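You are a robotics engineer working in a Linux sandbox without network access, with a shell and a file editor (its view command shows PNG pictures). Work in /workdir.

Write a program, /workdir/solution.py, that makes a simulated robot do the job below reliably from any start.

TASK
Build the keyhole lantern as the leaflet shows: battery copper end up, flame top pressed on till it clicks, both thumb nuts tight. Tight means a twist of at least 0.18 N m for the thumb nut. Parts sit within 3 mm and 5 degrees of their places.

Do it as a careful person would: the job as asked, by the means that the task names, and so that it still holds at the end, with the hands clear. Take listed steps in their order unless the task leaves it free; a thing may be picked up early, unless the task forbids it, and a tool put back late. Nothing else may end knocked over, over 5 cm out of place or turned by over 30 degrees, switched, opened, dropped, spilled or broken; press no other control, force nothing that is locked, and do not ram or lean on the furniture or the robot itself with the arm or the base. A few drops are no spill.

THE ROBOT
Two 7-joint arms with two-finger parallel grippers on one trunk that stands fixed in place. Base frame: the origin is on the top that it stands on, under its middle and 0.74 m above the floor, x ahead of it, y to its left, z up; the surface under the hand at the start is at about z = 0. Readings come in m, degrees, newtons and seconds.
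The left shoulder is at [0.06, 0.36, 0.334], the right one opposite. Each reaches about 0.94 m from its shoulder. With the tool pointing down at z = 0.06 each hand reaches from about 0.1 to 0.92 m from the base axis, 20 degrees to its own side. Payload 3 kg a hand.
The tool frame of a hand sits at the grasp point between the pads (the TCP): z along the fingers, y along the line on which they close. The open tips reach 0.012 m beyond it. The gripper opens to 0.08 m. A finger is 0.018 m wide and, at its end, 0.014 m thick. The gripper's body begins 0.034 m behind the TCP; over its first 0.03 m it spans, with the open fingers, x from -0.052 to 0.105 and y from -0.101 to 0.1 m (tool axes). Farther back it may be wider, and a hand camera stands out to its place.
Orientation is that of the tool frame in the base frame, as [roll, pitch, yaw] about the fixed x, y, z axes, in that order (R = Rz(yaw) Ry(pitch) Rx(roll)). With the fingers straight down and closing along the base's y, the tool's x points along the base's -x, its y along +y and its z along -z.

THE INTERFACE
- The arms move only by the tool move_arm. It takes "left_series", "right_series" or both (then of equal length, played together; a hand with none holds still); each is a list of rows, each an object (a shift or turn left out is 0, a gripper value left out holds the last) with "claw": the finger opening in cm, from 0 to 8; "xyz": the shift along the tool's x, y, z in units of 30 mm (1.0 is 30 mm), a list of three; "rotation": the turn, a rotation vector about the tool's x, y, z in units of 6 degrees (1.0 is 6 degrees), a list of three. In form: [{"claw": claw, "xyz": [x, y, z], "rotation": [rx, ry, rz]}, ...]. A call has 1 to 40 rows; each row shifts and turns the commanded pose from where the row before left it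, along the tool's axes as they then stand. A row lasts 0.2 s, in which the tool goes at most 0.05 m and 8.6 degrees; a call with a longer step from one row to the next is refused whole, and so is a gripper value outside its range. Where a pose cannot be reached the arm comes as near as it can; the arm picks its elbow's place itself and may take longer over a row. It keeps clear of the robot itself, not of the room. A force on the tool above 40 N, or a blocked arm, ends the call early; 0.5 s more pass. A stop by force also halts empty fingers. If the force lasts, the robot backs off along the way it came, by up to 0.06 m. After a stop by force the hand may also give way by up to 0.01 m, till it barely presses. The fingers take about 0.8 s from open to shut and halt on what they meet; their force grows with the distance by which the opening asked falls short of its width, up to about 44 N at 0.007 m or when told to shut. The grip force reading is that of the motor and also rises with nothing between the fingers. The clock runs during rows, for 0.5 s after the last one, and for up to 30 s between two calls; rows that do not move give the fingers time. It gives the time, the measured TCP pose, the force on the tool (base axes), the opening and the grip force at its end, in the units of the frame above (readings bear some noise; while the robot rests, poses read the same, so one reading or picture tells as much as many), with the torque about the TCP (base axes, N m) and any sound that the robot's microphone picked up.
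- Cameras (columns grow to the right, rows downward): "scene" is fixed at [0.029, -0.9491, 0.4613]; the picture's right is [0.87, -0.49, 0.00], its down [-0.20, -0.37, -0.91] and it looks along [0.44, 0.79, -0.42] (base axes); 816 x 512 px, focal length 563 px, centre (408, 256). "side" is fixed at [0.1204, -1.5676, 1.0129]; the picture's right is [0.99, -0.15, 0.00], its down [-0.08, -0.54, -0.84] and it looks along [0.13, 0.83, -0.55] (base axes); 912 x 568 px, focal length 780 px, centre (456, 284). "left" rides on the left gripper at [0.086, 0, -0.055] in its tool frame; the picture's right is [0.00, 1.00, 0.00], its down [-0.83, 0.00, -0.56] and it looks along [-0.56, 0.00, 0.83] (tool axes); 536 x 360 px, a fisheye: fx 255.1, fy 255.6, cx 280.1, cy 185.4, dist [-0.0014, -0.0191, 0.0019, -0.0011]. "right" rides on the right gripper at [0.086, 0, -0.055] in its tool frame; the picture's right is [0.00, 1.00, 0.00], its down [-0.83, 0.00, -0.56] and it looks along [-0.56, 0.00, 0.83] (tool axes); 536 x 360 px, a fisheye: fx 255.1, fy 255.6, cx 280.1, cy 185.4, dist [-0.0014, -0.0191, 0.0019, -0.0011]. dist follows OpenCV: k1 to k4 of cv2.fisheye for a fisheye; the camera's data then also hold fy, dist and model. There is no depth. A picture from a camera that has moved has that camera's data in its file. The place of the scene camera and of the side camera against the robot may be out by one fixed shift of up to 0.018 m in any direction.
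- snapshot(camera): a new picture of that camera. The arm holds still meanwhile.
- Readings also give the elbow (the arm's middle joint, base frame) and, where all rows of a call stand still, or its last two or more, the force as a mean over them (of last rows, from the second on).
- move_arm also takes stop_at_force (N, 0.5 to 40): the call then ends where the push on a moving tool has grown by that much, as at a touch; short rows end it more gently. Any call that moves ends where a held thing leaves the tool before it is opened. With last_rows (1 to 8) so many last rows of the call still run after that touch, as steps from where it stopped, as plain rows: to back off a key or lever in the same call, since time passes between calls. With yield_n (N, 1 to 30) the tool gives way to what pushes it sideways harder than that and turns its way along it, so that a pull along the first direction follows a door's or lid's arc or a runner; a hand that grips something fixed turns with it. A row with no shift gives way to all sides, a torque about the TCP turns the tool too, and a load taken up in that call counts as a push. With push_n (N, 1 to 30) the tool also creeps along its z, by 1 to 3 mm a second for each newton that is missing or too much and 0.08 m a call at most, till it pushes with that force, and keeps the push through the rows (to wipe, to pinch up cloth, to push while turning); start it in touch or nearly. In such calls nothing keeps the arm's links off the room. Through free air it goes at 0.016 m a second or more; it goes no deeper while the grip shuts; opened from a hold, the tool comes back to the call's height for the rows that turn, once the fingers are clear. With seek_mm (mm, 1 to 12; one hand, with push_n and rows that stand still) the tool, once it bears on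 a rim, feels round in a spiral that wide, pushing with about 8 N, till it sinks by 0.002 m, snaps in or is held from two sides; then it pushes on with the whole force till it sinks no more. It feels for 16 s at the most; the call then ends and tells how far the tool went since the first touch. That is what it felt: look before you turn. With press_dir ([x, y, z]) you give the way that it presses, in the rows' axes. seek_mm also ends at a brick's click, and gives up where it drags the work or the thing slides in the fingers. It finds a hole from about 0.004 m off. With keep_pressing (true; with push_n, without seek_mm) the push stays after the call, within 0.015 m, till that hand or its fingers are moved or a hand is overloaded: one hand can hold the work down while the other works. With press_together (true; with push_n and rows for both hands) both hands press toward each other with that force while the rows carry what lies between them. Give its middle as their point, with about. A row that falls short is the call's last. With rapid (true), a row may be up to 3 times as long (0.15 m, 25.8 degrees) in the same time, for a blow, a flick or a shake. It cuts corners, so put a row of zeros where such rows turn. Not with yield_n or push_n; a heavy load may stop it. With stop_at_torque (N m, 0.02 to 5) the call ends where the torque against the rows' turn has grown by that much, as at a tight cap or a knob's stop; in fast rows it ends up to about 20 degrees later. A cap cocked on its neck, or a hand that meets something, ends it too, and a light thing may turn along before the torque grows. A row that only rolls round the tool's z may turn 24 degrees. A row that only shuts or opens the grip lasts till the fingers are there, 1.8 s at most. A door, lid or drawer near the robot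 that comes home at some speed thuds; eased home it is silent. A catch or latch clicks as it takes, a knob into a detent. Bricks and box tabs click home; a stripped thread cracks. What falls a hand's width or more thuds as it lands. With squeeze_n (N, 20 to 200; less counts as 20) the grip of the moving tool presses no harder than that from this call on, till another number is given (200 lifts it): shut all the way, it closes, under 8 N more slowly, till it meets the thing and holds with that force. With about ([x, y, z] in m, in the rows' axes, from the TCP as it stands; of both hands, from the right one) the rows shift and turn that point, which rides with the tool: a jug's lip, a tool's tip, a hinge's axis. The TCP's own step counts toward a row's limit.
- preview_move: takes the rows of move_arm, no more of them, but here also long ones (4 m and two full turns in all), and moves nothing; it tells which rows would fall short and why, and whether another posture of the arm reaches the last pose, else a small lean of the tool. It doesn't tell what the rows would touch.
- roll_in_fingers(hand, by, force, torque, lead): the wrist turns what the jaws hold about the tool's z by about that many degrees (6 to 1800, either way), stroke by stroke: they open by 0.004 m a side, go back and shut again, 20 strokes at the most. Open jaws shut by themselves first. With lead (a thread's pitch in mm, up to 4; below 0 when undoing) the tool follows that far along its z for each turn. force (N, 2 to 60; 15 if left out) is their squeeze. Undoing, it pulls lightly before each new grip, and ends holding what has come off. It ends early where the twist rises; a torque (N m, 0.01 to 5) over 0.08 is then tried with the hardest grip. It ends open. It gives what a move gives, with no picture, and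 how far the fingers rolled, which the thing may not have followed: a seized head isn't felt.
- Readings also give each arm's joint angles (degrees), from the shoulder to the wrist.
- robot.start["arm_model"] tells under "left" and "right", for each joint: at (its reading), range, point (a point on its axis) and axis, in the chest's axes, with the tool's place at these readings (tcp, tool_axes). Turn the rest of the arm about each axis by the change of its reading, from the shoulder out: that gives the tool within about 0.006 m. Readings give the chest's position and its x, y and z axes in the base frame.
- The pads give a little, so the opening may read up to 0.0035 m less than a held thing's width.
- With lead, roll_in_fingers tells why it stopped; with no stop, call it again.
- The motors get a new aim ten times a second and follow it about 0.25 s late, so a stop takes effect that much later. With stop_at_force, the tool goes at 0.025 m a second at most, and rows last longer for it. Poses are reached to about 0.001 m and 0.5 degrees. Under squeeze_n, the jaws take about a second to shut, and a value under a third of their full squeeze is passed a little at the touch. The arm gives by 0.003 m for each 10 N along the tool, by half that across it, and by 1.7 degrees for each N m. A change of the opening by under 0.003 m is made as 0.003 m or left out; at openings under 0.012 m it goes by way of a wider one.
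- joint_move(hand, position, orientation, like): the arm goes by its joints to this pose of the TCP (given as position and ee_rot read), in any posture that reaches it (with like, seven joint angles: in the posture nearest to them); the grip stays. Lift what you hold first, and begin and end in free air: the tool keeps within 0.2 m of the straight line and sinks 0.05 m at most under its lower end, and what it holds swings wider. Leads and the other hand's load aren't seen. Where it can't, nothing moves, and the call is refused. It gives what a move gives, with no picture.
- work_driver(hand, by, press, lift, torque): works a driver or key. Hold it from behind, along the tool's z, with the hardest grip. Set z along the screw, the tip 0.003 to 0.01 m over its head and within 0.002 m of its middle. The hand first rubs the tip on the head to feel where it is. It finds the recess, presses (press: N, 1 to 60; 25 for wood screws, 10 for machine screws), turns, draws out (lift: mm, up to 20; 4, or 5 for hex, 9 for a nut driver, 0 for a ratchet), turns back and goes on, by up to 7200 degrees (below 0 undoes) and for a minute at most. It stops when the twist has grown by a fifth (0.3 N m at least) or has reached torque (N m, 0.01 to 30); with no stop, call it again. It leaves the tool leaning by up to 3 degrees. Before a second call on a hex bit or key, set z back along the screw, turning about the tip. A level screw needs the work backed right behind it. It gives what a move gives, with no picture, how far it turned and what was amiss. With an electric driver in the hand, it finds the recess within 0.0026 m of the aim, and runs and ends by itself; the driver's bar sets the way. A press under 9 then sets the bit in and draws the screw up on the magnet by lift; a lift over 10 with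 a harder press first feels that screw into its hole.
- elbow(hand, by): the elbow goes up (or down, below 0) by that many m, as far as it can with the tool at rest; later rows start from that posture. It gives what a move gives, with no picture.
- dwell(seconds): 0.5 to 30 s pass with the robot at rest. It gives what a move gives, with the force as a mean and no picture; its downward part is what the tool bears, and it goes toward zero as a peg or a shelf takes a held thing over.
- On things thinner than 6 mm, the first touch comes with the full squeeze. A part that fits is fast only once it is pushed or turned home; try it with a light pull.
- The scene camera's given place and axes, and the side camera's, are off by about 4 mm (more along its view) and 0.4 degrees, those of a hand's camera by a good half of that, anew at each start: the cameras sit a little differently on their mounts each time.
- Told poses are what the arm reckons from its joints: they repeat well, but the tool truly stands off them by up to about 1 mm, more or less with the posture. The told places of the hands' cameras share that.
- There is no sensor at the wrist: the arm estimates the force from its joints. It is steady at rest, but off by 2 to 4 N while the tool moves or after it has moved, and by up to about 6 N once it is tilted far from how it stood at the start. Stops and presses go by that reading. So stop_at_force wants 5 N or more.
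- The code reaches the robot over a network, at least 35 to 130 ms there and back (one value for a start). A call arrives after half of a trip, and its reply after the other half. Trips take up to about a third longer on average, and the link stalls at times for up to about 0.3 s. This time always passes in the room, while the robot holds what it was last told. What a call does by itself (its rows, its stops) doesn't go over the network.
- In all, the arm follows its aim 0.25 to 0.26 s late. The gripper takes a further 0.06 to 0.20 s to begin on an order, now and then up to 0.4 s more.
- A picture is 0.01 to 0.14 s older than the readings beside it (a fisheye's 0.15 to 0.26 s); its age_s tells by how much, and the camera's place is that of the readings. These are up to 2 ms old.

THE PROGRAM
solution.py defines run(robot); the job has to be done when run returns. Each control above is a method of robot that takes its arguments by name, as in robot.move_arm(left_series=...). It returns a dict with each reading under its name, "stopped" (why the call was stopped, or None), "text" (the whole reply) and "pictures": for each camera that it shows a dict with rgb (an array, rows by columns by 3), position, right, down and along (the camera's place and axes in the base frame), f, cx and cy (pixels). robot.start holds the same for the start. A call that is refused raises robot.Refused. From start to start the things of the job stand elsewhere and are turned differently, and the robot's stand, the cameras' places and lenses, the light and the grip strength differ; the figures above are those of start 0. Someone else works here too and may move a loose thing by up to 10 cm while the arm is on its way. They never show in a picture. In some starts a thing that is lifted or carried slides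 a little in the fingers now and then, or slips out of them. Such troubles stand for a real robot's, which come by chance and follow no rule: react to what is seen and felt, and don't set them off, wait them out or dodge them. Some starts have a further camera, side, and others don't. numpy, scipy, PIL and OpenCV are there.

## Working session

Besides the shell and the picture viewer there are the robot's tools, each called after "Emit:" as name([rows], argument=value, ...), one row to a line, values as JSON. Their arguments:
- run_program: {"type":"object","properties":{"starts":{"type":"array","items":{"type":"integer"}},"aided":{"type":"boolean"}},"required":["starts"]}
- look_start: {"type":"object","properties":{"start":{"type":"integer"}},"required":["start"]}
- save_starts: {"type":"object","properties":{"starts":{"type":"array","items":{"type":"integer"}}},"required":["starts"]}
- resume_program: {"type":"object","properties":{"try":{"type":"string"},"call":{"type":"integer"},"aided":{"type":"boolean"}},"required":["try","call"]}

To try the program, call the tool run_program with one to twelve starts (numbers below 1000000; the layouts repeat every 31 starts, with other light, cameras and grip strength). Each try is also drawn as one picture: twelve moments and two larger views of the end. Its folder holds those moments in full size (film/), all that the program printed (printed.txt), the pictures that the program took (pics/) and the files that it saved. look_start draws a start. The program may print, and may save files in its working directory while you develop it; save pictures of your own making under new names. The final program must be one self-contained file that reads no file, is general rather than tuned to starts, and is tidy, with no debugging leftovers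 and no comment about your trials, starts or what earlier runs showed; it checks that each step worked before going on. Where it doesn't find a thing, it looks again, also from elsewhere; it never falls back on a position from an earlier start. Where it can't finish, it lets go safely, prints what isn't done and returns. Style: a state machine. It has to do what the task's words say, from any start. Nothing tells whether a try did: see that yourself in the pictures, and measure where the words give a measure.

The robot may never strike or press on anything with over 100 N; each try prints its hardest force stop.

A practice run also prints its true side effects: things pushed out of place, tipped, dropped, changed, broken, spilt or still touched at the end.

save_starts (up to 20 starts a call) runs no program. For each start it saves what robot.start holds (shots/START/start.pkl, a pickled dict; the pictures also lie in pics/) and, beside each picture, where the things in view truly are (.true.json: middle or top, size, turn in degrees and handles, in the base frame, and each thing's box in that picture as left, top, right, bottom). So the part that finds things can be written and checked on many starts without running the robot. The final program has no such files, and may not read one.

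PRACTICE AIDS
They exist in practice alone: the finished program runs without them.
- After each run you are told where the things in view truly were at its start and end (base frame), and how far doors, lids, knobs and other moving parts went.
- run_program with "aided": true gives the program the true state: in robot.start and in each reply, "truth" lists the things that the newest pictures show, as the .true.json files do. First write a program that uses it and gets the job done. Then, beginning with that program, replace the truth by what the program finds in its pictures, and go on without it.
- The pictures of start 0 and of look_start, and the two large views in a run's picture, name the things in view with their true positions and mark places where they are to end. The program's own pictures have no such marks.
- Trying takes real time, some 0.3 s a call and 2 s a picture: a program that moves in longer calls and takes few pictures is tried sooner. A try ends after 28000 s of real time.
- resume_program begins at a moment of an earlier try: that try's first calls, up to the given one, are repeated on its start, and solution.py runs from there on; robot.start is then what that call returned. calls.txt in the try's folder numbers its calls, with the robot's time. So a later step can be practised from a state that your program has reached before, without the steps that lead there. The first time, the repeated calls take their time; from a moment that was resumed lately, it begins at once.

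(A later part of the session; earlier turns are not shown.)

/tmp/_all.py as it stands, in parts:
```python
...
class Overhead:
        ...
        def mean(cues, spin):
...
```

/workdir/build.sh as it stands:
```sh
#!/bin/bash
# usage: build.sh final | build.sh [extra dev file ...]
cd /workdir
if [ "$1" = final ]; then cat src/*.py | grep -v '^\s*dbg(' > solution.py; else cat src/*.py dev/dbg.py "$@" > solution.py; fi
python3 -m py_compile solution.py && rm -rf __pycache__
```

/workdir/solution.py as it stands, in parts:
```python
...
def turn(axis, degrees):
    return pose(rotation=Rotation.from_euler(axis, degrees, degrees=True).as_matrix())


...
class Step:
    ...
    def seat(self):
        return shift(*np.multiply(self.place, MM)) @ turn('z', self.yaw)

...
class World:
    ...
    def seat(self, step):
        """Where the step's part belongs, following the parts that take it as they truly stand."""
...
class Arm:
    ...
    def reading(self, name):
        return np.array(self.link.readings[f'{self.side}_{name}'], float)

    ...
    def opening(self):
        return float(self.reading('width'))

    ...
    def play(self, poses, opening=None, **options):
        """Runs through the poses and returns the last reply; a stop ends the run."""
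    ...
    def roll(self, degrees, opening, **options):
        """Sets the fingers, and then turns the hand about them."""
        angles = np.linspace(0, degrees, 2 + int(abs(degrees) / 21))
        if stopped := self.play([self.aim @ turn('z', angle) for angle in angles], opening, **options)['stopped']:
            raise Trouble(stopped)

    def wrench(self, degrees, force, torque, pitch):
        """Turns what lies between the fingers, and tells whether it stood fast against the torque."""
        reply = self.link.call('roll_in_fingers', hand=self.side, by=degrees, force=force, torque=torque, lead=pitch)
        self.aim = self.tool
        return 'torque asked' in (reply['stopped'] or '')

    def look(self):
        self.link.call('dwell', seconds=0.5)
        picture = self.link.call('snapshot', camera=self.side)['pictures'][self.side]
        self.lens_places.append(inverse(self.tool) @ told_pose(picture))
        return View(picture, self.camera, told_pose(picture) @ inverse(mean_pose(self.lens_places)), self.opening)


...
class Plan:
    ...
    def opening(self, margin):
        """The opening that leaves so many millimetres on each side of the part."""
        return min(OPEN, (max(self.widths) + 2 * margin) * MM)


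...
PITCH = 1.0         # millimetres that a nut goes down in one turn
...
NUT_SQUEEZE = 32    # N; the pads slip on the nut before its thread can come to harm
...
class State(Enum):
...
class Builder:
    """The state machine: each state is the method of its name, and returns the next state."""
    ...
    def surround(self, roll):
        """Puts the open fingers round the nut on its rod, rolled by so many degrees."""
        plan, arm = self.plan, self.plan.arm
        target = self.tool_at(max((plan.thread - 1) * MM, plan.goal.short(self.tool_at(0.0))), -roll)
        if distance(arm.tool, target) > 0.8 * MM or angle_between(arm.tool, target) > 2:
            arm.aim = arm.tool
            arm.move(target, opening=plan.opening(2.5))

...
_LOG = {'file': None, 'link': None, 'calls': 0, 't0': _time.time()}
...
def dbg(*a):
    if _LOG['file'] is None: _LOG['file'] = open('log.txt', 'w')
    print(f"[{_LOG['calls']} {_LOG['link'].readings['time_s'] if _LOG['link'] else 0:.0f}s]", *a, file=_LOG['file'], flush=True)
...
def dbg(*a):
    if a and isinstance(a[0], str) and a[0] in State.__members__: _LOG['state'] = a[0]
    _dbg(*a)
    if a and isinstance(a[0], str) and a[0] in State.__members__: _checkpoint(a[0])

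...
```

```bash
cd /workdir && grep "40 N" runs/043_start39/log.txt | cut -c1-400; for d in runs/04[23]_start*; do echo "$(basename $d) grip $(grep -m1 ' width ' $d/log.txt | awk '{print $5}') tight $(grep ' tight ' $d/log.txt | awk '{print $4}' | tr '\n' ' ') press $(grep ' pressed ' $d/log.txt | awk '{print $4,$5,$NF}' | tr '\n' ' ') last-stroke Tz $(grep -B2 'TIGHTEN' $d/log.txt | grep stroke | sed 's/\[ */[/g' | awk '{print $7}' | tr '\n' ' ')"; done; grep -E "stroke|back|TIGHTEN|tight|said|stopped" runs/043_start31/log.txt | tail -32 | cut -c1-200
```

```text
[100 185s]    stopped: stopped in row 6 (left hand): the force on the tool passed its limit at 40 N (the readings are from after the 
042_start18 grip 34.6 tight 0 0  press 24 -1.0 snap  last-stroke Tz 0.15] 0.2 
042_start19 grip 30.3 tight 0 0  press 24 -3.4 snap  last-stroke Tz -0.17] 0.1 
042_start20 grip 39.9 tight 0 0  press 24 -0.7 snap  last-stroke Tz -0.12] 0.26] 
042_start22 grip 25.0 tight 0 0  press 24 -4.6 snap  last-stroke Tz 0.07] 0.04] 
042_start23 grip 23.5 tight 0 0  press 24 -3.3 snap  last-stroke Tz 0.12] 0.18] 
042_start24 grip 29.0 tight 0 0  press 24 -1.3 snap  last-stroke Tz 0.25] 0.03] 
042_start25 grip 23.2 tight 0 0  press 24 -1.8 snap  last-stroke Tz 0.07] -0.09] 
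042_start26 grip 44.6 tight 0 0  press 24 -1.0 snap  last-stroke Tz 0.29] 0.03] 
042_start27 grip 33.8 tight 0 0  press 24 -0.5 snap  last-stroke Tz 0.12] 0.02] 
042_start28 grip 27.4 tight  press 24 -0.7 snap  last-stroke Tz 
042_start29 grip 44.0 tight 0 0  press 24 -1.1 snap  last-stroke Tz 0.06] 0.34] 
042_start30 grip 22.6 tight 1 0  press 24 -3.8 snap  last-stroke Tz 0.22] 0.06] 0.34] 
043_start31 grip 24.2 tight 0 0  press 24 -3.2 snap  last-stroke Tz 0.29] 0.1 
043_start32 grip 25.3 tight 0 0  press 24 -1.1 snap  last-stroke Tz 0.22] 0.09] 
043_start33 grip 25.3 tight 0 0  press 24 -1.9 snap  last-stroke Tz 0.13] 0.04] 
043_start37 grip 27.6 tight 0 0  press 24 -1.3 snap  last-stroke Tz 0.12] 0.26] 
043_start38 grip 26.7 tight 0 0  press 24 -1.6 snap  last-stroke Tz 0.14] 0.05] 
043_start39 grip 43.7 tight 0 0  press 24 -1.1 snap  last-stroke Tz 0.14] -0.09] 
043_start43 grip 32.9 tight 0 0  press 24 -0.9 snap  last-stroke Tz 0.32] 0.11] 
043_start44 grip 43.1 tight 0 0  press 24 -1.3 snap  last-stroke Tz 0.09] -0.17] 
043_start48 grip 20.0 tight 0 1  press 24 -2.9 snap  last-stroke Tz 0.14] 0.11] 0.2 
043_start52 grip 28.5 tight 0 0  press 24 -2.4 snap  last-stroke Tz 0.14] 0.13] 
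043_start59 grip 29.5 tight 0 0  press 24 -1.9 snap  last-stroke Tz 0.1 0.19] 
043_start65 grip 37.5 tight 0 0  press 24 -1.1 snap  last-stroke Tz 0.17] -0.04] 
[779 1169s]    stroke 0.44 [0.15 0.18 0.1 ] [ 1.2  0.6 -1.7] 24.1 0.13
[780 1172s]    back [0.02 0.07 0.09] 0.43
[781 1174s]    stroke 0.17 [0.1  0.02 0.31] [ 0.4 -0.2  0. ] 24.0 0.03
[782 1176s]    back [-0.02 -0.02 -0.03] -0.07
[783 1178s]    stroke -0.11 [-0.05  0.15  0.14] [ 1.8 -0.6  1.7] 24.0 0.43
[784 1180s]    back [0.06 0.27 0.09] 0.03
[785 1182s]    stroke -0.39 [-0.02  0.28  0.04] [ 1.8 -1.4 -0.6] 23.6 0.13
[786 1184s]    back [-0.11  0.03  0.06] 0.03
[787 1186s]    stroke -0.67 [0.2  0.14 0.29] [ 1.4 -1.  -1.8] 23.6 0.13
[788 1188s]    back [ 0.09  0.25 -0.1 ] -0.27
[788 1188s] TIGHTEN thumb nut
[790 1201s]    stopped: the twist at the wrist rose to the torque asked for
[790 1201s]    said: roll_in_fingers fingers rolled: 2.0 | strokes: 2
[790 1201s]    tight 0 
[803 1215s]    stroke 1.0 [-0.01  0.13  0.02] [3.4 2.3 0.5] 24.1 0.15
[804 1217s]    back [ 0.21  0.01 -0.15] -0.75
[805 1220s]    stroke 0.72 [ 0.    0.13 -0.05] [ 2.8  0.2 -1.6] 24.1 0.05
[806 1222s]    back [ 0.21  0.12 -0.1 ] 0.05
[807 1225s]    stroke 0.44 [0.11 0.22 0.1 ] [ 0.8 -2.3 -3.8] 23.9 -0.35
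[808 1228s]    back [0.09 0.08 0.04] 0.15
[809 1230s]    stroke 0.17 [ 0.08 -0.11  0.06] [-0.6 -0.7 -0.6] 24.1 0.15
[810 1232s]    back [0.26 0.1  0.01] -0.45
[811 1234s]    stroke -0.11 [ 0.24 -0.23 -0.06] [0.7 0.  0.1] 24.4 -0.05
[812 1236s]    back [ 0.15  0.18 -0.09] -0.45
[813 1238s]    stroke -0.39 [-0.02  0.05 -0.02] [ 0.9 -0.5 -1.2] 23.7 0.05
[814 1240s]    back [ 0.03 -0.05 -0.05] -0.55
[815 1242s]    stroke -0.67 [ 0.14 -0.09  0.1 ] [1.3 0.  0. ] 23.7 -0.15
[816 1244s]    back [ 0.02 -0.01 -0.04] -0.45
[816 1244s] TIGHTEN thumb nut
[818 1258s]    stopped: the twist at the wrist rose to the torque asked for
[818 1258s]    said: roll_in_fingers fingers rolled: 22.0 | strokes: 2
[818 1258s]    tight 0 
```

```bash
cd /workdir && cat > dev/torques.py <<'E'
import sys,re,numpy as np
rows=[]
for d in sys.argv[1:]:
    seqs=[]; rolled=[]
    for l in open(d+'/log.txt'):
        b=l.split('] ',1)[-1].strip()
        if b.startswith('plan thumb nut ') and b[15] in '12': seqs.append([])
        f=[float(x) for x in re.findall(r'-?\d+\.?\d*',b)]
        if b.startswith('stroke'): seqs[-1].append((f[0],f[3],f[7]))
        if 'fingers rolled' in b: rolled.append(tuple(map(int,f)))
    seqs=[np.array(s) for s in seqs if s]
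    if len(seqs)<3: continue
    a,b=seqs[-2],seqs[-1]
    free=a[a[:,0]>0.6,1]; sl=a[a[:,0]<-0.05,1]
    rows.append((a[-1,2],d[-7:],round(free.mean(),2),round(free.std(),2),round(sl.mean()-free.mean(),2),a[-6:,1].tolist(),b[:,1].tolist(),rolled))
for r in sorted(rows): print(*r)
E
python3 dev/torques.py runs/04[23]_start*
```

```text
19.4 start48 0.16 0.11 0.01 [0.09, 0.2, 0.12, 0.14, 0.22, 0.14] [0.31, 0.03, 0.44, 0.2, 0.17, 0.08, 0.11, 0.23, 0.17, 0.03, 0.2] [(11, 2), (50, 2), (22, 2)]
22.7 start39 0.22 0.12 0.05 [0.15, 0.3, 0.28, 0.32, 0.36, 0.14] [0.07, 0.2, 0.41, 0.38, 0.16, 0.3, -0.09] [(1, 2), (2, 2)]
23.3 start25 -0.04 0.09 0.09 [-0.06, 0.0, 0.14, 0.0, 0.08, 0.07] [0.09, 0.07, 0.15, -0.16, 0.17, -0.04, -0.09] [(1, 2), (16, 2)]
23.3 start30 0.01 0.09 0.1 [0.16, 0.22, 0.1, -0.01, -0.13, 0.06] [0.14, 0.14, 0.19, 0.34, 0.22, 0.18, 0.34] [(50, 1), (18, 2), (11, 2)]
23.6 start31 -0.0 0.09 0.16 [0.01, 0.1, 0.31, 0.14, 0.04, 0.29] [0.02, -0.05, 0.1, 0.06, -0.06, -0.02, 0.1] [(2, 2), (22, 2)]
23.9 start29 0.01 0.09 0.05 [0.05, 0.03, 0.41, -0.01, 0.13, 0.06] [0.21, 0.31, 0.27, 0.33, 0.32, 0.28, 0.34] [(0, 2), (1, 2)]
24.0 start23 0.04 0.08 0.09 [0.14, 0.15, 0.17, 0.09, 0.18, 0.12] [0.02, 0.09, 0.22, 0.1, 0.09, 0.13, 0.18] [(2, 2), (1, 2)]
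24.4 start44 0.06 0.09 0.12 [-0.03, 0.09, 0.13, 0.32, 0.14, 0.09] [-0.23, -0.18, 0.25, -0.17, 0.04, -0.17, -0.17] [(2, 2), (23, 2)]
24.6 start33 -0.09 0.06 0.17 [-0.01, -0.07, 0.12, 0.04, 0.05, 0.13] [0.05, -0.04, 0.22, 0.03, 0.14, 0.09, 0.04] [(2, 2), (0, 2)]
24.9 start32 0.05 0.05 0.12 [0.03, 0.03, 0.25, 0.15, 0.16, 0.22] [0.21, 0.22, 0.19, 0.21, 0.24, 0.22, 0.09] [(2, 2), (2, 2)]
25.1 start22 -0.01 0.07 0.16 [-0.03, 0.07, 0.19, 0.17, 0.22, 0.07] [0.0, 0.12, 0.04, 0.02, 0.14, -0.06, 0.04] [(2, 2), (0, 2)]
25.7 start26 0.16 0.08 0.07 [0.17, 0.09, 0.36, 0.13, 0.27, 0.29] [0.12, 0.17, 0.29, 0.08, 0.12, -0.13, 0.03] [(2, 2), (17, 2)]
27.0 start38 0.08 0.07 0.02 [0.07, 0.11, 0.31, 0.07, 0.08, 0.14] [0.0, 0.04, 0.08, -0.03, -0.04, 0.06, 0.05] [(1, 2), (0, 2)]
28.3 start37 -0.06 0.06 0.21 [-0.11, -0.14, 0.1, 0.09, 0.22, 0.12] [0.06, 0.13, 0.18, 0.29, 0.28, 0.2, 0.26] [(1, 2), (2, 2)]
28.7 start24 0.04 0.07 0.16 [0.04, -0.01, -0.06, 0.21, 0.14, 0.25] [0.08, -0.01, 0.22, 0.0, -0.03, -0.16, 0.03] [(1, 2), (0, 2)]
28.7 start52 0.0 0.08 0.19 [-0.19, 0.1, 0.11, 0.26, 0.19, 0.14] [0.03, 0.1, 0.3, 0.18, 0.11, 0.13, 0.13] [(2, 2), (1, 2)]
30.0 start59 0.04 0.09 0.16 [0.03, 0.14, 0.06, 0.29, 0.21, 0.1] [0.13, 0.23, 0.19, 0.31, -0.04, 0.28, 0.19] [(1, 2), (2, 2)]
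30.6 start20 -0.01 0.07 -0.01 [-0.06, 0.01, 0.5, 0.0, 0.05, -0.12] [0.25, 0.32, 0.57, 0.21, 0.22, 0.16, 0.26] [(1, 2), (0, 2)]
31.0 start19 -0.07 0.06 -0.01 [-0.06, -0.05, 0.15, -0.05, -0.02, -0.17] [0.07, 0.06, 0.49, 0.04, 0.17, 0.06, 0.1] [(23, 2), (1, 2)]
31.1 start65 -0.05 0.06 0.14 [-0.11, -0.12, 0.19, 0.02, 0.06, 0.17] [0.08, 0.05, 0.01, 0.03, -0.06, 0.07, -0.04] [(2, 2), (1, 2)]
32.2 start43 0.14 0.05 0.18 [0.07, 0.23, 0.28, 0.31, 0.33, 0.32] [-0.13, -0.21, 0.08, 0.17, 0.16, 0.04, 0.11] [(2, 2), (1, 2)]
34.5 start27 -0.09 0.07 0.18 [-0.16, -0.05, 0.04, 0.07, 0.08, 0.12] [-0.02, 0.13, 0.18, 0.11, 0.0, -0.03, 0.02] [(2, 2), (22, 2)]
35.0 start18 -0.02 0.07 0.15 [0.0, -0.05, 0.23, 0.19, 0.04, 0.15] [0.09, 0.09, 0.52, 0.05, 0.1, 0.1, 0.2] [(2, 2), (0, 2)]
```

```bash
cd /workdir && cat dev/mk.py; cat > dev/x_torque.py <<'E'

def nut_truth(b):
    b.plan.arm.look()
    T = _LOG['truth']; T = T['things'] if isinstance(T, dict) else T
    c = b.world.seat(b.plan.goal)[:3, 3]
    t = min((t for t in T if 'nut' in t['name']), key=lambda t: np.linalg.norm(np.array(t['centre']) - c))
    return t['yaw'], t['centre'][2], t['foot_top_z']

def torque_test(robot):
    b = Builder(robot); b.steps = b.steps[-2:]
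    screw = b.screw
    def fine():
        plan, arm, goal = b.plan, b.plan.arm, b.plan.goal
        while plan.thread > -0.9:
            b.surround(-50)
            if plan.thread < 0.5 and goal is b.steps[0] and plan.thread > -0.3:
                arm.roll(0, 0, squeeze_n=NUT_SQUEEZE)
                for i in range(20):
                    arm.play([arm.aim @ turn('z', 5)])
                    dbg('Q fine', round(plan.thread, 2), i, arm.reading('ft_torque')[2], arm.reading('finger_force'), arm.opening, *nut_truth(b))
            else:
                arm.roll(100, 0, squeeze_n=NUT_SQUEEZE)
                if plan.thread < 1: dbg('Q stroke', round(plan.thread, 2), arm.reading('ft_torque')[2], arm.reading('finger_force'), *nut_truth(b))
            b.world.built[goal], plan.part.pose = plan.part, b.world.seat(goal)
            arm.roll(-100, plan.opening(2.5), squeeze_n=200)
            if plan.thread < 1: dbg('Q open', arm.reading('ft_torque')[2], *nut_truth(b))
            plan.thread -= 100 / 360
        for torque in (0.2, 0.2, 0.25, 0.3):
            b.surround(-25)
            ok = arm.wrench(50, NUT_SQUEEZE, torque, PITCH)
            dbg('Q wrench', torque, ok, *nut_truth(b))
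        b.fastened.add(goal)
        return State.RELEASE
    b.screw = fine
    b.run()

def run(robot):
    torque_test(robot)
E
bash build.sh dev/x_torque.py; tail -9 /tmp/chain1.txt
```

```text
"""usage: mk.py harness.py 'START: expr' ... builds a solution that runs expr (with robot) at that start (<31)."""
import sys,pickle,subprocess
out=open(sys.argv[1]).read()+'\ndef run(robot):\n    here = np.array(robot.start["left_position"])\n'
for a in sys.argv[2:]:
    s,e=a.split(':',1); p=pickle.load(open(f'/workdir/shots/{int(s)}/start.pkl','rb'))['left_position']
    out+=f'    if np.abs(here - {list(map(float,p))}).max() < 0.002: return {e.strip()}\n'
open('/tmp/_h.py','w').write(out); subprocess.run(['bash','/workdir/build.sh','/tmp/_h.py'])
13 130 handle* r 3/4
14 202 amber tu* r 1/3 | battery* r 2/13 | handle* l 1/1
15 148 battery* l 1/12 | flame top: NONE (99.2,-252.9,-0.4) yaw -0.0 lean 0.0 | handle* r 1/2
16 46 handle* r 1/2
17 134 battery* r 2/15 | handle* r 2/4
18 166 dish* r 1/10 | battery* r 1/13 | flame to* r 1/11 | handle* r 1/3 | thumb nu* l 30/40
19 122 amber tu* r 1/14 | handle* l 3/11
20 249 dish* l 1/10 | handle* r 4/13 | candle b* r 1/12 | battery* l 2/12 | amber tu* r 3/18 | thumb nu* l 1/1 | thumb nu* r 6/15
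21 125 dish* r 3/13 | handle* r 2/2 | thumb nu* r 1/11
```

Emit:
run_program(starts=[48,30,18,26], aided=true)

```text
start 48: the program crashed; ended at 0 s after 0 calls; force stops 0; side effects: none; picture: runs/044_start48/film.png
truly, at the start (base frame, m): grooved post middle [0.331, 0.358, 0.084], turned -82.0 degrees; lantern panel middle [0.327, 0.217, 0.072], turned -82.0 degrees; grooved post middle [0.41, 0.369, 0.084], turned -82.0 degrees; lantern panel middle [0.368, 0.223, 0.072], turned -82.0 degrees; grooved post middle [0.339, 0.298, 0.084], turned -82.0 degrees; lantern panel middle [0.41, 0.228, 0.072], turned -82.0 degrees; grooved post middle [0.418, 0.309, 0.084], turned -82.0 degrees; lantern panel middle [0.452, 0.234, 0.072], turned -82.0 degrees; candle dish middle [0.465, -0.349, 0.008], turned -77.0 degrees; candle body middle [0.188, -0.035, 0.021], turned 76.0 degrees; battery middle [0.184, -0.39, 0.007], turned -106.0 degrees; amber tube middle [0.276, -0.205, 0.049], turned 139.0 degrees; lantern roof middle [0.463, -0.173, 0.015], turned -84.0 degrees; lantern handle middle [0.462, 0.066, 0.027], turned -75.0 degrees; flame top middle [0.338, -0.42, 0.02], turned -63.0 degrees; thumb nut middle [0.177, 0.052, 0.009], turned -35.0 degrees
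truly, at the end (base frame, m): grooved post middle [0.331, 0.358, 0.084], turned -82.0 degrees; lantern panel middle [0.327, 0.217, 0.072], turned -82.0 degrees; grooved post middle [0.41, 0.369, 0.084], turned -82.0 degrees; lantern panel middle [0.368, 0.223, 0.072], turned -82.0 degrees; grooved post middle [0.339, 0.298, 0.084], turned -82.0 degrees; lantern panel middle [0.41, 0.228, 0.072], turned -82.0 degrees; grooved post middle [0.418, 0.309, 0.084], turned -82.0 degrees; lantern panel middle [0.452, 0.234, 0.072], turned -82.0 degrees; candle dish middle [0.465, -0.349, 0.008], turned -77.0 degrees; candle body middle [0.188, -0.035, 0.021], turned 76.0 degrees; battery middle [0.184, -0.39, 0.007], turned -106.0 degrees; amber tube middle [0.276, -0.205, 0.049], turned 139.0 degrees; lantern roof middle [0.463, -0.173, 0.015], turned -84.0 degrees; lantern handle middle [0.462, 0.066, 0.027], turned -75.0 degrees; flame top middle [0.338, -0.42, 0.02], turned -63.0 degrees; thumb nut middle [0.177, 0.052, 0.009], turned -35.0 degrees
Traceback (most recent call last):
  File "solution.py", line 2517, in run
    torque_test(robot)
    ~~~~~~~~~~~^^^^^^^
  File "solution.py", line 2514, in torque_test
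    b.run()
    ~~~~~^^
  File "solution.py", line 1938, in run
    dbg(state.name, self.plan.part.kind.name if self.plan else '')
    ~~~^^^^^^^^^^^^^^^^^^^^^^^^^^^^^^^^^^^^^^^^^^^^^^^^^^^^^^^^^^^
  File "solution.py", line 2455, in dbg
    if a and isinstance(a[0], str) and a[0] in State.__members__: _checkpoint(a[0])
                                                                  ~~~~~~~~~~~^^^^^^
  File "solution.py", line 2469, in _checkpoint
    f = _io.BytesIO(); P(f).dump(b.__dict__)
                       ~~~~~~~~~^^^^^^^^^^^^
AttributeError: Can't get local object 'torque_test.<locals>.fine'

start 30: the program crashed; ended at 0 s after 0 calls; force stops 0; side effects: none; picture: runs/044_start30/film.png
truly, at the start (base frame, m): grooved post middle [0.362, 0.366, 0.084], turned -85.0 degrees; lantern panel middle [0.351, 0.226, 0.072], turned -85.0 degrees; grooved post middle [0.442, 0.373, 0.084], turned -85.0 degrees; lantern panel middle [0.392, 0.229, 0.072], turned -85.0 degrees; grooved post middle [0.367, 0.306, 0.084], turned -85.0 degrees; lantern panel middle [0.434, 0.233, 0.072], turned -85.0 degrees; grooved post middle [0.447, 0.313, 0.084], turned -85.0 degrees; lantern panel middle [0.476, 0.236, 0.072], turned -85.0 degrees; candle dish middle [0.318, -0.163, 0.008], turned -178.0 degrees; candle body middle [0.479, -0.354, 0.021], turned 34.0 degrees; battery middle [0.165, 0.007, 0.025], turned -139.0 degrees; amber tube middle [0.292, -0.392, 0.049], turned -169.0 degrees; lantern roof middle [0.454, -0.172, 0.015], turned -87.0 degrees; lantern handle middle [0.476, 0.064, 0.027], turned -71.0 degrees; flame top middle [0.156, -0.196, 0.02], turned -154.0 degrees; thumb nut middle [0.372, -0.336, 0.009], turned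 -172.0 degrees
truly, at the end (base frame, m): grooved post middle [0.362, 0.366, 0.084], turned -85.0 degrees; lantern panel middle [0.351, 0.226, 0.072], turned -85.0 degrees; grooved post middle [0.442, 0.373, 0.084], turned -85.0 degrees; lantern panel middle [0.392, 0.229, 0.072], turned -85.0 degrees; grooved post middle [0.367, 0.306, 0.084], turned -85.0 degrees; lantern panel middle [0.434, 0.233, 0.072], turned -85.0 degrees; grooved post middle [0.447, 0.313, 0.084], turned -85.0 degrees; lantern panel middle [0.476, 0.236, 0.072], turned -85.0 degrees; candle dish middle [0.318, -0.163, 0.008], turned -178.0 degrees; candle body middle [0.479, -0.354, 0.021], turned 34.0 degrees; battery middle [0.165, 0.007, 0.025], turned -139.0 degrees; amber tube middle [0.292, -0.392, 0.049], turned -169.0 degrees; lantern roof middle [0.454, -0.172, 0.015], turned -87.0 degrees; lantern handle middle [0.476, 0.064, 0.027], turned -71.0 degrees; flame top middle [0.156, -0.196, 0.02], turned -154.0 degrees; thumb nut middle [0.372, -0.336, 0.009], turned -172.0 degrees
Traceback (most recent call last):
  File "solution.py", line 2517, in run
    torque_test(robot)
    ~~~~~~~~~~~^^^^^^^
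  File "solution.py", line 2514, in torque_test
    b.run()
    ~~~~~^^
  File "solution.py", line 1938, in run
    dbg(state.name, self.plan.part.kind.name if self.plan else '')
    ~~~^^^^^^^^^^^^^^^^^^^^^^^^^^^^^^^^^^^^^^^^^^^^^^^^^^^^^^^^^^^
  File "solution.py", line 2455, in dbg
    if a and isinstance(a[0], str) and a[0] in State.__members__: _checkpoint(a[0])
                                                                  ~~~~~~~~~~~^^^^^^
  File "solution.py", line 2469, in _checkpoint
    f = _io.BytesIO(); P(f).dump(b.__dict__)
                       ~~~~~~~~~^^^^^^^^^^^^
AttributeError: Can't get local object 'torque_test.<locals>.fine'

start 18: the program crashed; ended at 0 s after 0 calls; force stops 0; side effects: none; picture: runs/044_start18/film.png
truly, at the start (base frame, m): grooved post middle [0.275, 0.279, 0.084], turned -77.0 degrees; lantern panel middle [0.284, 0.139, 0.072], turned -77.0 degrees; grooved post middle [0.353, 0.297, 0.084], turned -77.0 degrees; lantern panel middle [0.325, 0.148, 0.072], turned -77.0 degrees; grooved post middle [0.288, 0.221, 0.084], turned -77.0 degrees; lantern panel middle [0.366, 0.158, 0.072], turned -77.0 degrees; grooved post middle [0.366, 0.239, 0.084], turned -77.0 degrees; lantern panel middle [0.406, 0.167, 0.072], turned -77.0 degrees; candle dish middle [0.324, -0.428, 0.008], turned 0.0 degrees; candle body middle [0.368, -0.521, 0.021], turned 16.0 degrees; battery middle [0.262, -0.257, 0.025], turned -85.0 degrees; amber tube middle [0.576, -0.358, 0.049], turned -109.0 degrees; lantern roof middle [0.398, -0.272, 0.015], turned -173.0 degrees; lantern handle middle [0.385, -0.041, 0.027], turned -74.0 degrees; flame top middle [0.139, -0.482, 0.02], turned 91.0 degrees; thumb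 nut middle [0.105, -0.2, 0.009], turned 105.0 degrees
truly, at the end (base frame, m): grooved post middle [0.275, 0.279, 0.084], turned -77.0 degrees; lantern panel middle [0.284, 0.139, 0.072], turned -77.0 degrees; grooved post middle [0.353, 0.297, 0.084], turned -77.0 degrees; lantern panel middle [0.325, 0.148, 0.072], turned -77.0 degrees; grooved post middle [0.288, 0.221, 0.084], turned -77.0 degrees; lantern panel middle [0.366, 0.158, 0.072], turned -77.0 degrees; grooved post middle [0.366, 0.239, 0.084], turned -77.0 degrees; lantern panel middle [0.406, 0.167, 0.072], turned -77.0 degrees; candle dish middle [0.324, -0.428, 0.008], turned 0.0 degrees; candle body middle [0.368, -0.521, 0.021], turned 16.0 degrees; battery middle [0.262, -0.257, 0.025], turned -85.0 degrees; amber tube middle [0.576, -0.358, 0.049], turned -109.0 degrees; lantern roof middle [0.398, -0.272, 0.015], turned -173.0 degrees; lantern handle middle [0.385, -0.041, 0.027], turned -74.0 degrees; flame top middle [0.139, -0.482, 0.02], turned 91.0 degrees; thumb nut middle [0.105, -0.2, 0.009], turned 105.0 degrees
Traceback (most recent call last):
  File "solution.py", line 2517, in run
    torque_test(robot)
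    ~~~~~~~~~~~^^^^^^^
  File "solution.py", line 2514, in torque_test
    b.run()
    ~~~~~^^
  File "solution.py", line 1938, in run
    dbg(state.name, self.plan.part.kind.name if self.plan else '')
    ~~~^^^^^^^^^^^^^^^^^^^^^^^^^^^^^^^^^^^^^^^^^^^^^^^^^^^^^^^^^^^
  File "solution.py", line 2455, in dbg
    if a and isinstance(a[0], str) and a[0] in State.__members__: _checkpoint(a[0])
                                                                  ~~~~~~~~~~~^^^^^^
  File "solution.py", line 2469, in _checkpoint
    f = _io.BytesIO(); P(f).dump(b.__dict__)
                       ~~~~~~~~~^^^^^^^^^^^^
AttributeError: Can't get local object 'torque_test.<locals>.fine'

start 26: the program crashed; ended at 0 s after 0 calls; force stops 0; side effects: none; picture: runs/044_start26/film.png
truly, at the start (base frame, m): grooved post middle [0.361, 0.37, 0.084], turned -83.0 degrees; lantern panel middle [0.356, 0.229, 0.072], turned -83.0 degrees; grooved post middle [0.44, 0.38, 0.084], turned -83.0 degrees; lantern panel middle [0.398, 0.235, 0.072], turned -83.0 degrees; grooved post middle [0.369, 0.311, 0.084], turned -83.0 degrees; lantern panel middle [0.439, 0.24, 0.072], turned -83.0 degrees; grooved post middle [0.448, 0.321, 0.084], turned -83.0 degrees; lantern panel middle [0.481, 0.245, 0.072], turned -83.0 degrees; candle dish middle [0.259, -0.146, 0.008], turned -63.0 degrees; candle body middle [0.197, 0.008, 0.021], turned 7.0 degrees; battery middle [0.318, -0.425, 0.025], turned 57.0 degrees; amber tube middle [0.124, -0.172, 0.049], turned 25.0 degrees; lantern roof middle [0.432, -0.192, 0.015], turned -6.0 degrees; lantern handle middle [0.462, 0.037, 0.027], turned -95.0 degrees; flame top middle [0.39, -0.369, 0.02], turned 74.0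 degrees; thumb nut middle [0.24, -0.235, 0.009], turned -31.0 degrees
truly, at the end (base frame, m): grooved post middle [0.361, 0.37, 0.084], turned -83.0 degrees; lantern panel middle [0.356, 0.229, 0.072], turned -83.0 degrees; grooved post middle [0.44, 0.38, 0.084], turned -83.0 degrees; lantern panel middle [0.398, 0.235, 0.072], turned -83.0 degrees; grooved post middle [0.369, 0.311, 0.084], turned -83.0 degrees; lantern panel middle [0.439, 0.24, 0.072], turned -83.0 degrees; grooved post middle [0.448, 0.321, 0.084], turned -83.0 degrees; lantern panel middle [0.481, 0.245, 0.072], turned -83.0 degrees; candle dish middle [0.259, -0.146, 0.008], turned -63.0 degrees; candle body middle [0.197, 0.008, 0.021], turned 7.0 degrees; battery middle [0.318, -0.425, 0.025], turned 57.0 degrees; amber tube middle [0.124, -0.172, 0.049], turned 25.0 degrees; lantern roof middle [0.432, -0.192, 0.015], turned -6.0 degrees; lantern handle middle [0.462, 0.037, 0.027], turned -95.0 degrees; flame top middle [0.39, -0.369, 0.02], turned 74.0 degrees; thumb nut middle [0.24, -0.235, 0.009], turned -31.0 degrees
Traceback (most recent call last):
  File "solution.py", line 2517, in run
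    torque_test(robot)
    ~~~~~~~~~~~^^^^^^^
  File "solution.py", line 2514, in torque_test
    b.run()
    ~~~~~^^
  File "solution.py", line 1938, in run
    dbg(state.name, self.plan.part.kind.name if self.plan else '')
    ~~~^^^^^^^^^^^^^^^^^^^^^^^^^^^^^^^^^^^^^^^^^^^^^^^^^^^^^^^^^^^
  File "solution.py", line 2455, in dbg
    if a and isinstance(a[0], str) and a[0] in State.__members__: _checkpoint(a[0])
                                                                  ~~~~~~~~~~~^^^^^^
  File "solution.py", line 2469, in _checkpoint
    f = _io.BytesIO(); P(f).dump(b.__dict__)
                       ~~~~~~~~~^^^^^^^^^^^^
AttributeError: Can't get local object 'torque_test.<locals>.fine'
```

```bash
cd /workdir; ps aux | grep -E "t_chain|python" | grep -v grep; cat build.sh; wc -l src/*.py; cat /tmp/chain1.txt | tail -20
```

```text
# NOTES (dev)
Leaflet: 1 base(fixed by cleats, 2 rods) 2 dish 3 body 4 battery 5 flame top 6 tube 7 posts x4 8 panels x4 9 roof 10 handle 11 nuts x2
shots/N = saved starts 0..30 (truth capped to 16 things; base not listed). start 17: battery lies on its side. Wooden block with hole + red tray are spare things.
dev/mont.py out cols scale files... ; dev/truth.py things(s)
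Rough dims (mm): base 190x140x18, sockets ~19 sq at +-47.5, recess D61, rods at +-78.5 top z 177; posts grooves 9x5 on local +x,+y; roof holes D8 at +-78.5, knob 44x44
Hand cam told mount: (0.0856,0,-0.0545) in tool, tilt 34.25deg; true mount off ~2mm. dev/cam0.py = Cam(path), plane(), tri()
Right arm can't point straight down within ~0.25 of its shoulder at low z (elbow limit 174).
Motion: commanded pose persists across calls (rows accumulate); stick-slip ~1mm/0.3deg. preview_move text: "every row is in reach" or "... would fall short". Pads flat.
Hand (tool frame): pad z +12..-7, x+-9, y w/2..w/2+14.5; finger root z -24..-34 y to w/2+26; body z -34..-112 x+-20..30 y+-102; box x -52..-30 z -47..-83 y+-15; camera x74..112 z-50..-85; link7 r45 z<-110, pilot along y to 90; link6 lowest 156 above TCP; link5 on +axis6 side
Stand at origin: r50 z0-50, plate x -120..85 y+-28 z 95..120, pole slants to -x.
Code: src/*.py concatenated by build.sh into solution.py
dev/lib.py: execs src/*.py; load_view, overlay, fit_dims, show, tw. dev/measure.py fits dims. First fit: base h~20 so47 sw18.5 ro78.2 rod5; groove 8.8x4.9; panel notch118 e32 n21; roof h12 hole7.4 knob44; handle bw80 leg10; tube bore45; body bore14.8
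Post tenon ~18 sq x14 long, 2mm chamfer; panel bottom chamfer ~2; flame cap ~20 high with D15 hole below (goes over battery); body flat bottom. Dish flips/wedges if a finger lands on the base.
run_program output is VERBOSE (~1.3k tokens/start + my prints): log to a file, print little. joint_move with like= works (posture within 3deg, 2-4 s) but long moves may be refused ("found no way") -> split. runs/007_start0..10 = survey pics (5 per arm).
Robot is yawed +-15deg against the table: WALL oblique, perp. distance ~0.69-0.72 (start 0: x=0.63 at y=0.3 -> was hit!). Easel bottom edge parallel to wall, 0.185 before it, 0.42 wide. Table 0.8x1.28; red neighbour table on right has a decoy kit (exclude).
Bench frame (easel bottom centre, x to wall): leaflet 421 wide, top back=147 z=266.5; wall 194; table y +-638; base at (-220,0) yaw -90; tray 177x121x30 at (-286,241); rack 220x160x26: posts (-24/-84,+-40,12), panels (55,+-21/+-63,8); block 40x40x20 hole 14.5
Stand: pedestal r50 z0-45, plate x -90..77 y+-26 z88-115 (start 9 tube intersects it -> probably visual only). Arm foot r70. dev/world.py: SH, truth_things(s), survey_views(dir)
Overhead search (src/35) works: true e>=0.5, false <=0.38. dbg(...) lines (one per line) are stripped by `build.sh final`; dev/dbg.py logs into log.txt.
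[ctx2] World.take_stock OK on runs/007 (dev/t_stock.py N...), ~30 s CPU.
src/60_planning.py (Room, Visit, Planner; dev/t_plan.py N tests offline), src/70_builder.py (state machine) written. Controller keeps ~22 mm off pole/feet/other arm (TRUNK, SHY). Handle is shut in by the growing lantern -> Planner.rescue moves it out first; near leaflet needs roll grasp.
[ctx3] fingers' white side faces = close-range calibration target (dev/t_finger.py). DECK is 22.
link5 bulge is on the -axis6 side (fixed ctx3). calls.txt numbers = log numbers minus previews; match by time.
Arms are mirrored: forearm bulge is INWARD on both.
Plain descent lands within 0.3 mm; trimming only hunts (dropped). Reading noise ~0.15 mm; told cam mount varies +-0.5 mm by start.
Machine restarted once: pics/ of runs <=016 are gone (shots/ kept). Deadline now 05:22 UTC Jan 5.
SLIP seen (run 017 start 6): post slid 4.7 mm down during carry. dev/edit.py: sub(), between(). dev/looks.py: load_looks(run), crop, refit.
#!/bin/bash
# usage: build.sh final | build.sh [extra dev file ...]
cd /workdir
if [ "$1" = final ]; then cat src/*.py | grep -v '^\s*dbg(' > solution.py; else cat src/*.py dev/dbg.py "$@" > solution.py; fi
python3 -m py_compile solution.py && rm -rf __pycache__
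   284 src/10_geometry.py
   164 src/20_shapes.py
   149 src/25_kit.py
   280 src/30_vision.py
    86 src/35_search.py
   265 src/38_world.py
   223 src/40_arms.py
   421 src/60_planning.py
   513 src/70_builder.py
  2385 total
3 130 handle* r 1/1 | thumb nu* r 1/10
4 103 handle* r 2/2
5 168 dish* l 2/13 | amber tu* r 2/15 | handle* r 2/2
6 89 handle* l 1/2 | thumb nu* r 2/2
7 73 handle* r 2/2
8 111 battery: NONE (114.0,-449.3,0.3) yaw 0.0 lean 0.0 | flame to* r 2/11 | handle* l 1/3 | thumb nu* r 1/2
9 236 dish* r 4/14 | candle b* r 1/12 | handle* r 3/11
10 138 handle* l 2/5 | thumb nu* r 1/10 | thumb nu* l 1/10
11 111 flame to* r 1/13 | handle* r 2/4 | thumb nu* r 1/9
12 149 dish* l 3/13 | handle* r 2/2 | thumb nu* r 1/12
13 130 handle* r 3/4
14 202 amber tu* r 1/3 | battery* r 2/13 | handle* l 1/1
15 148 battery* l 1/12 | flame top: NONE (99.2,-252.9,-0.4) yaw -0.0 lean 0.0 | handle* r 1/2
16 46 handle* r 1/2
17 134 battery* r 2/15 | handle* r 2/4
18 166 dish* r 1/10 | battery* r 1/13 | flame to* r 1/11 | handle* r 1/3 | thumb nu* l 30/40
19 122 amber tu* r 1/14 | handle* l 3/11
20 249 dish* l 1/10 | handle* r 4/13 | candle b* r 1/12 | battery* l 2/12 | amber tu* r 3/18 | thumb nu* l 1/1 | thumb nu* r 6/15
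21 125 dish* r 3/13 | handle* r 2/2 | thumb nu* r 1/11
22 160 battery* l 2/13 | handle* r 1/3 | thumb nu r 2/13
```

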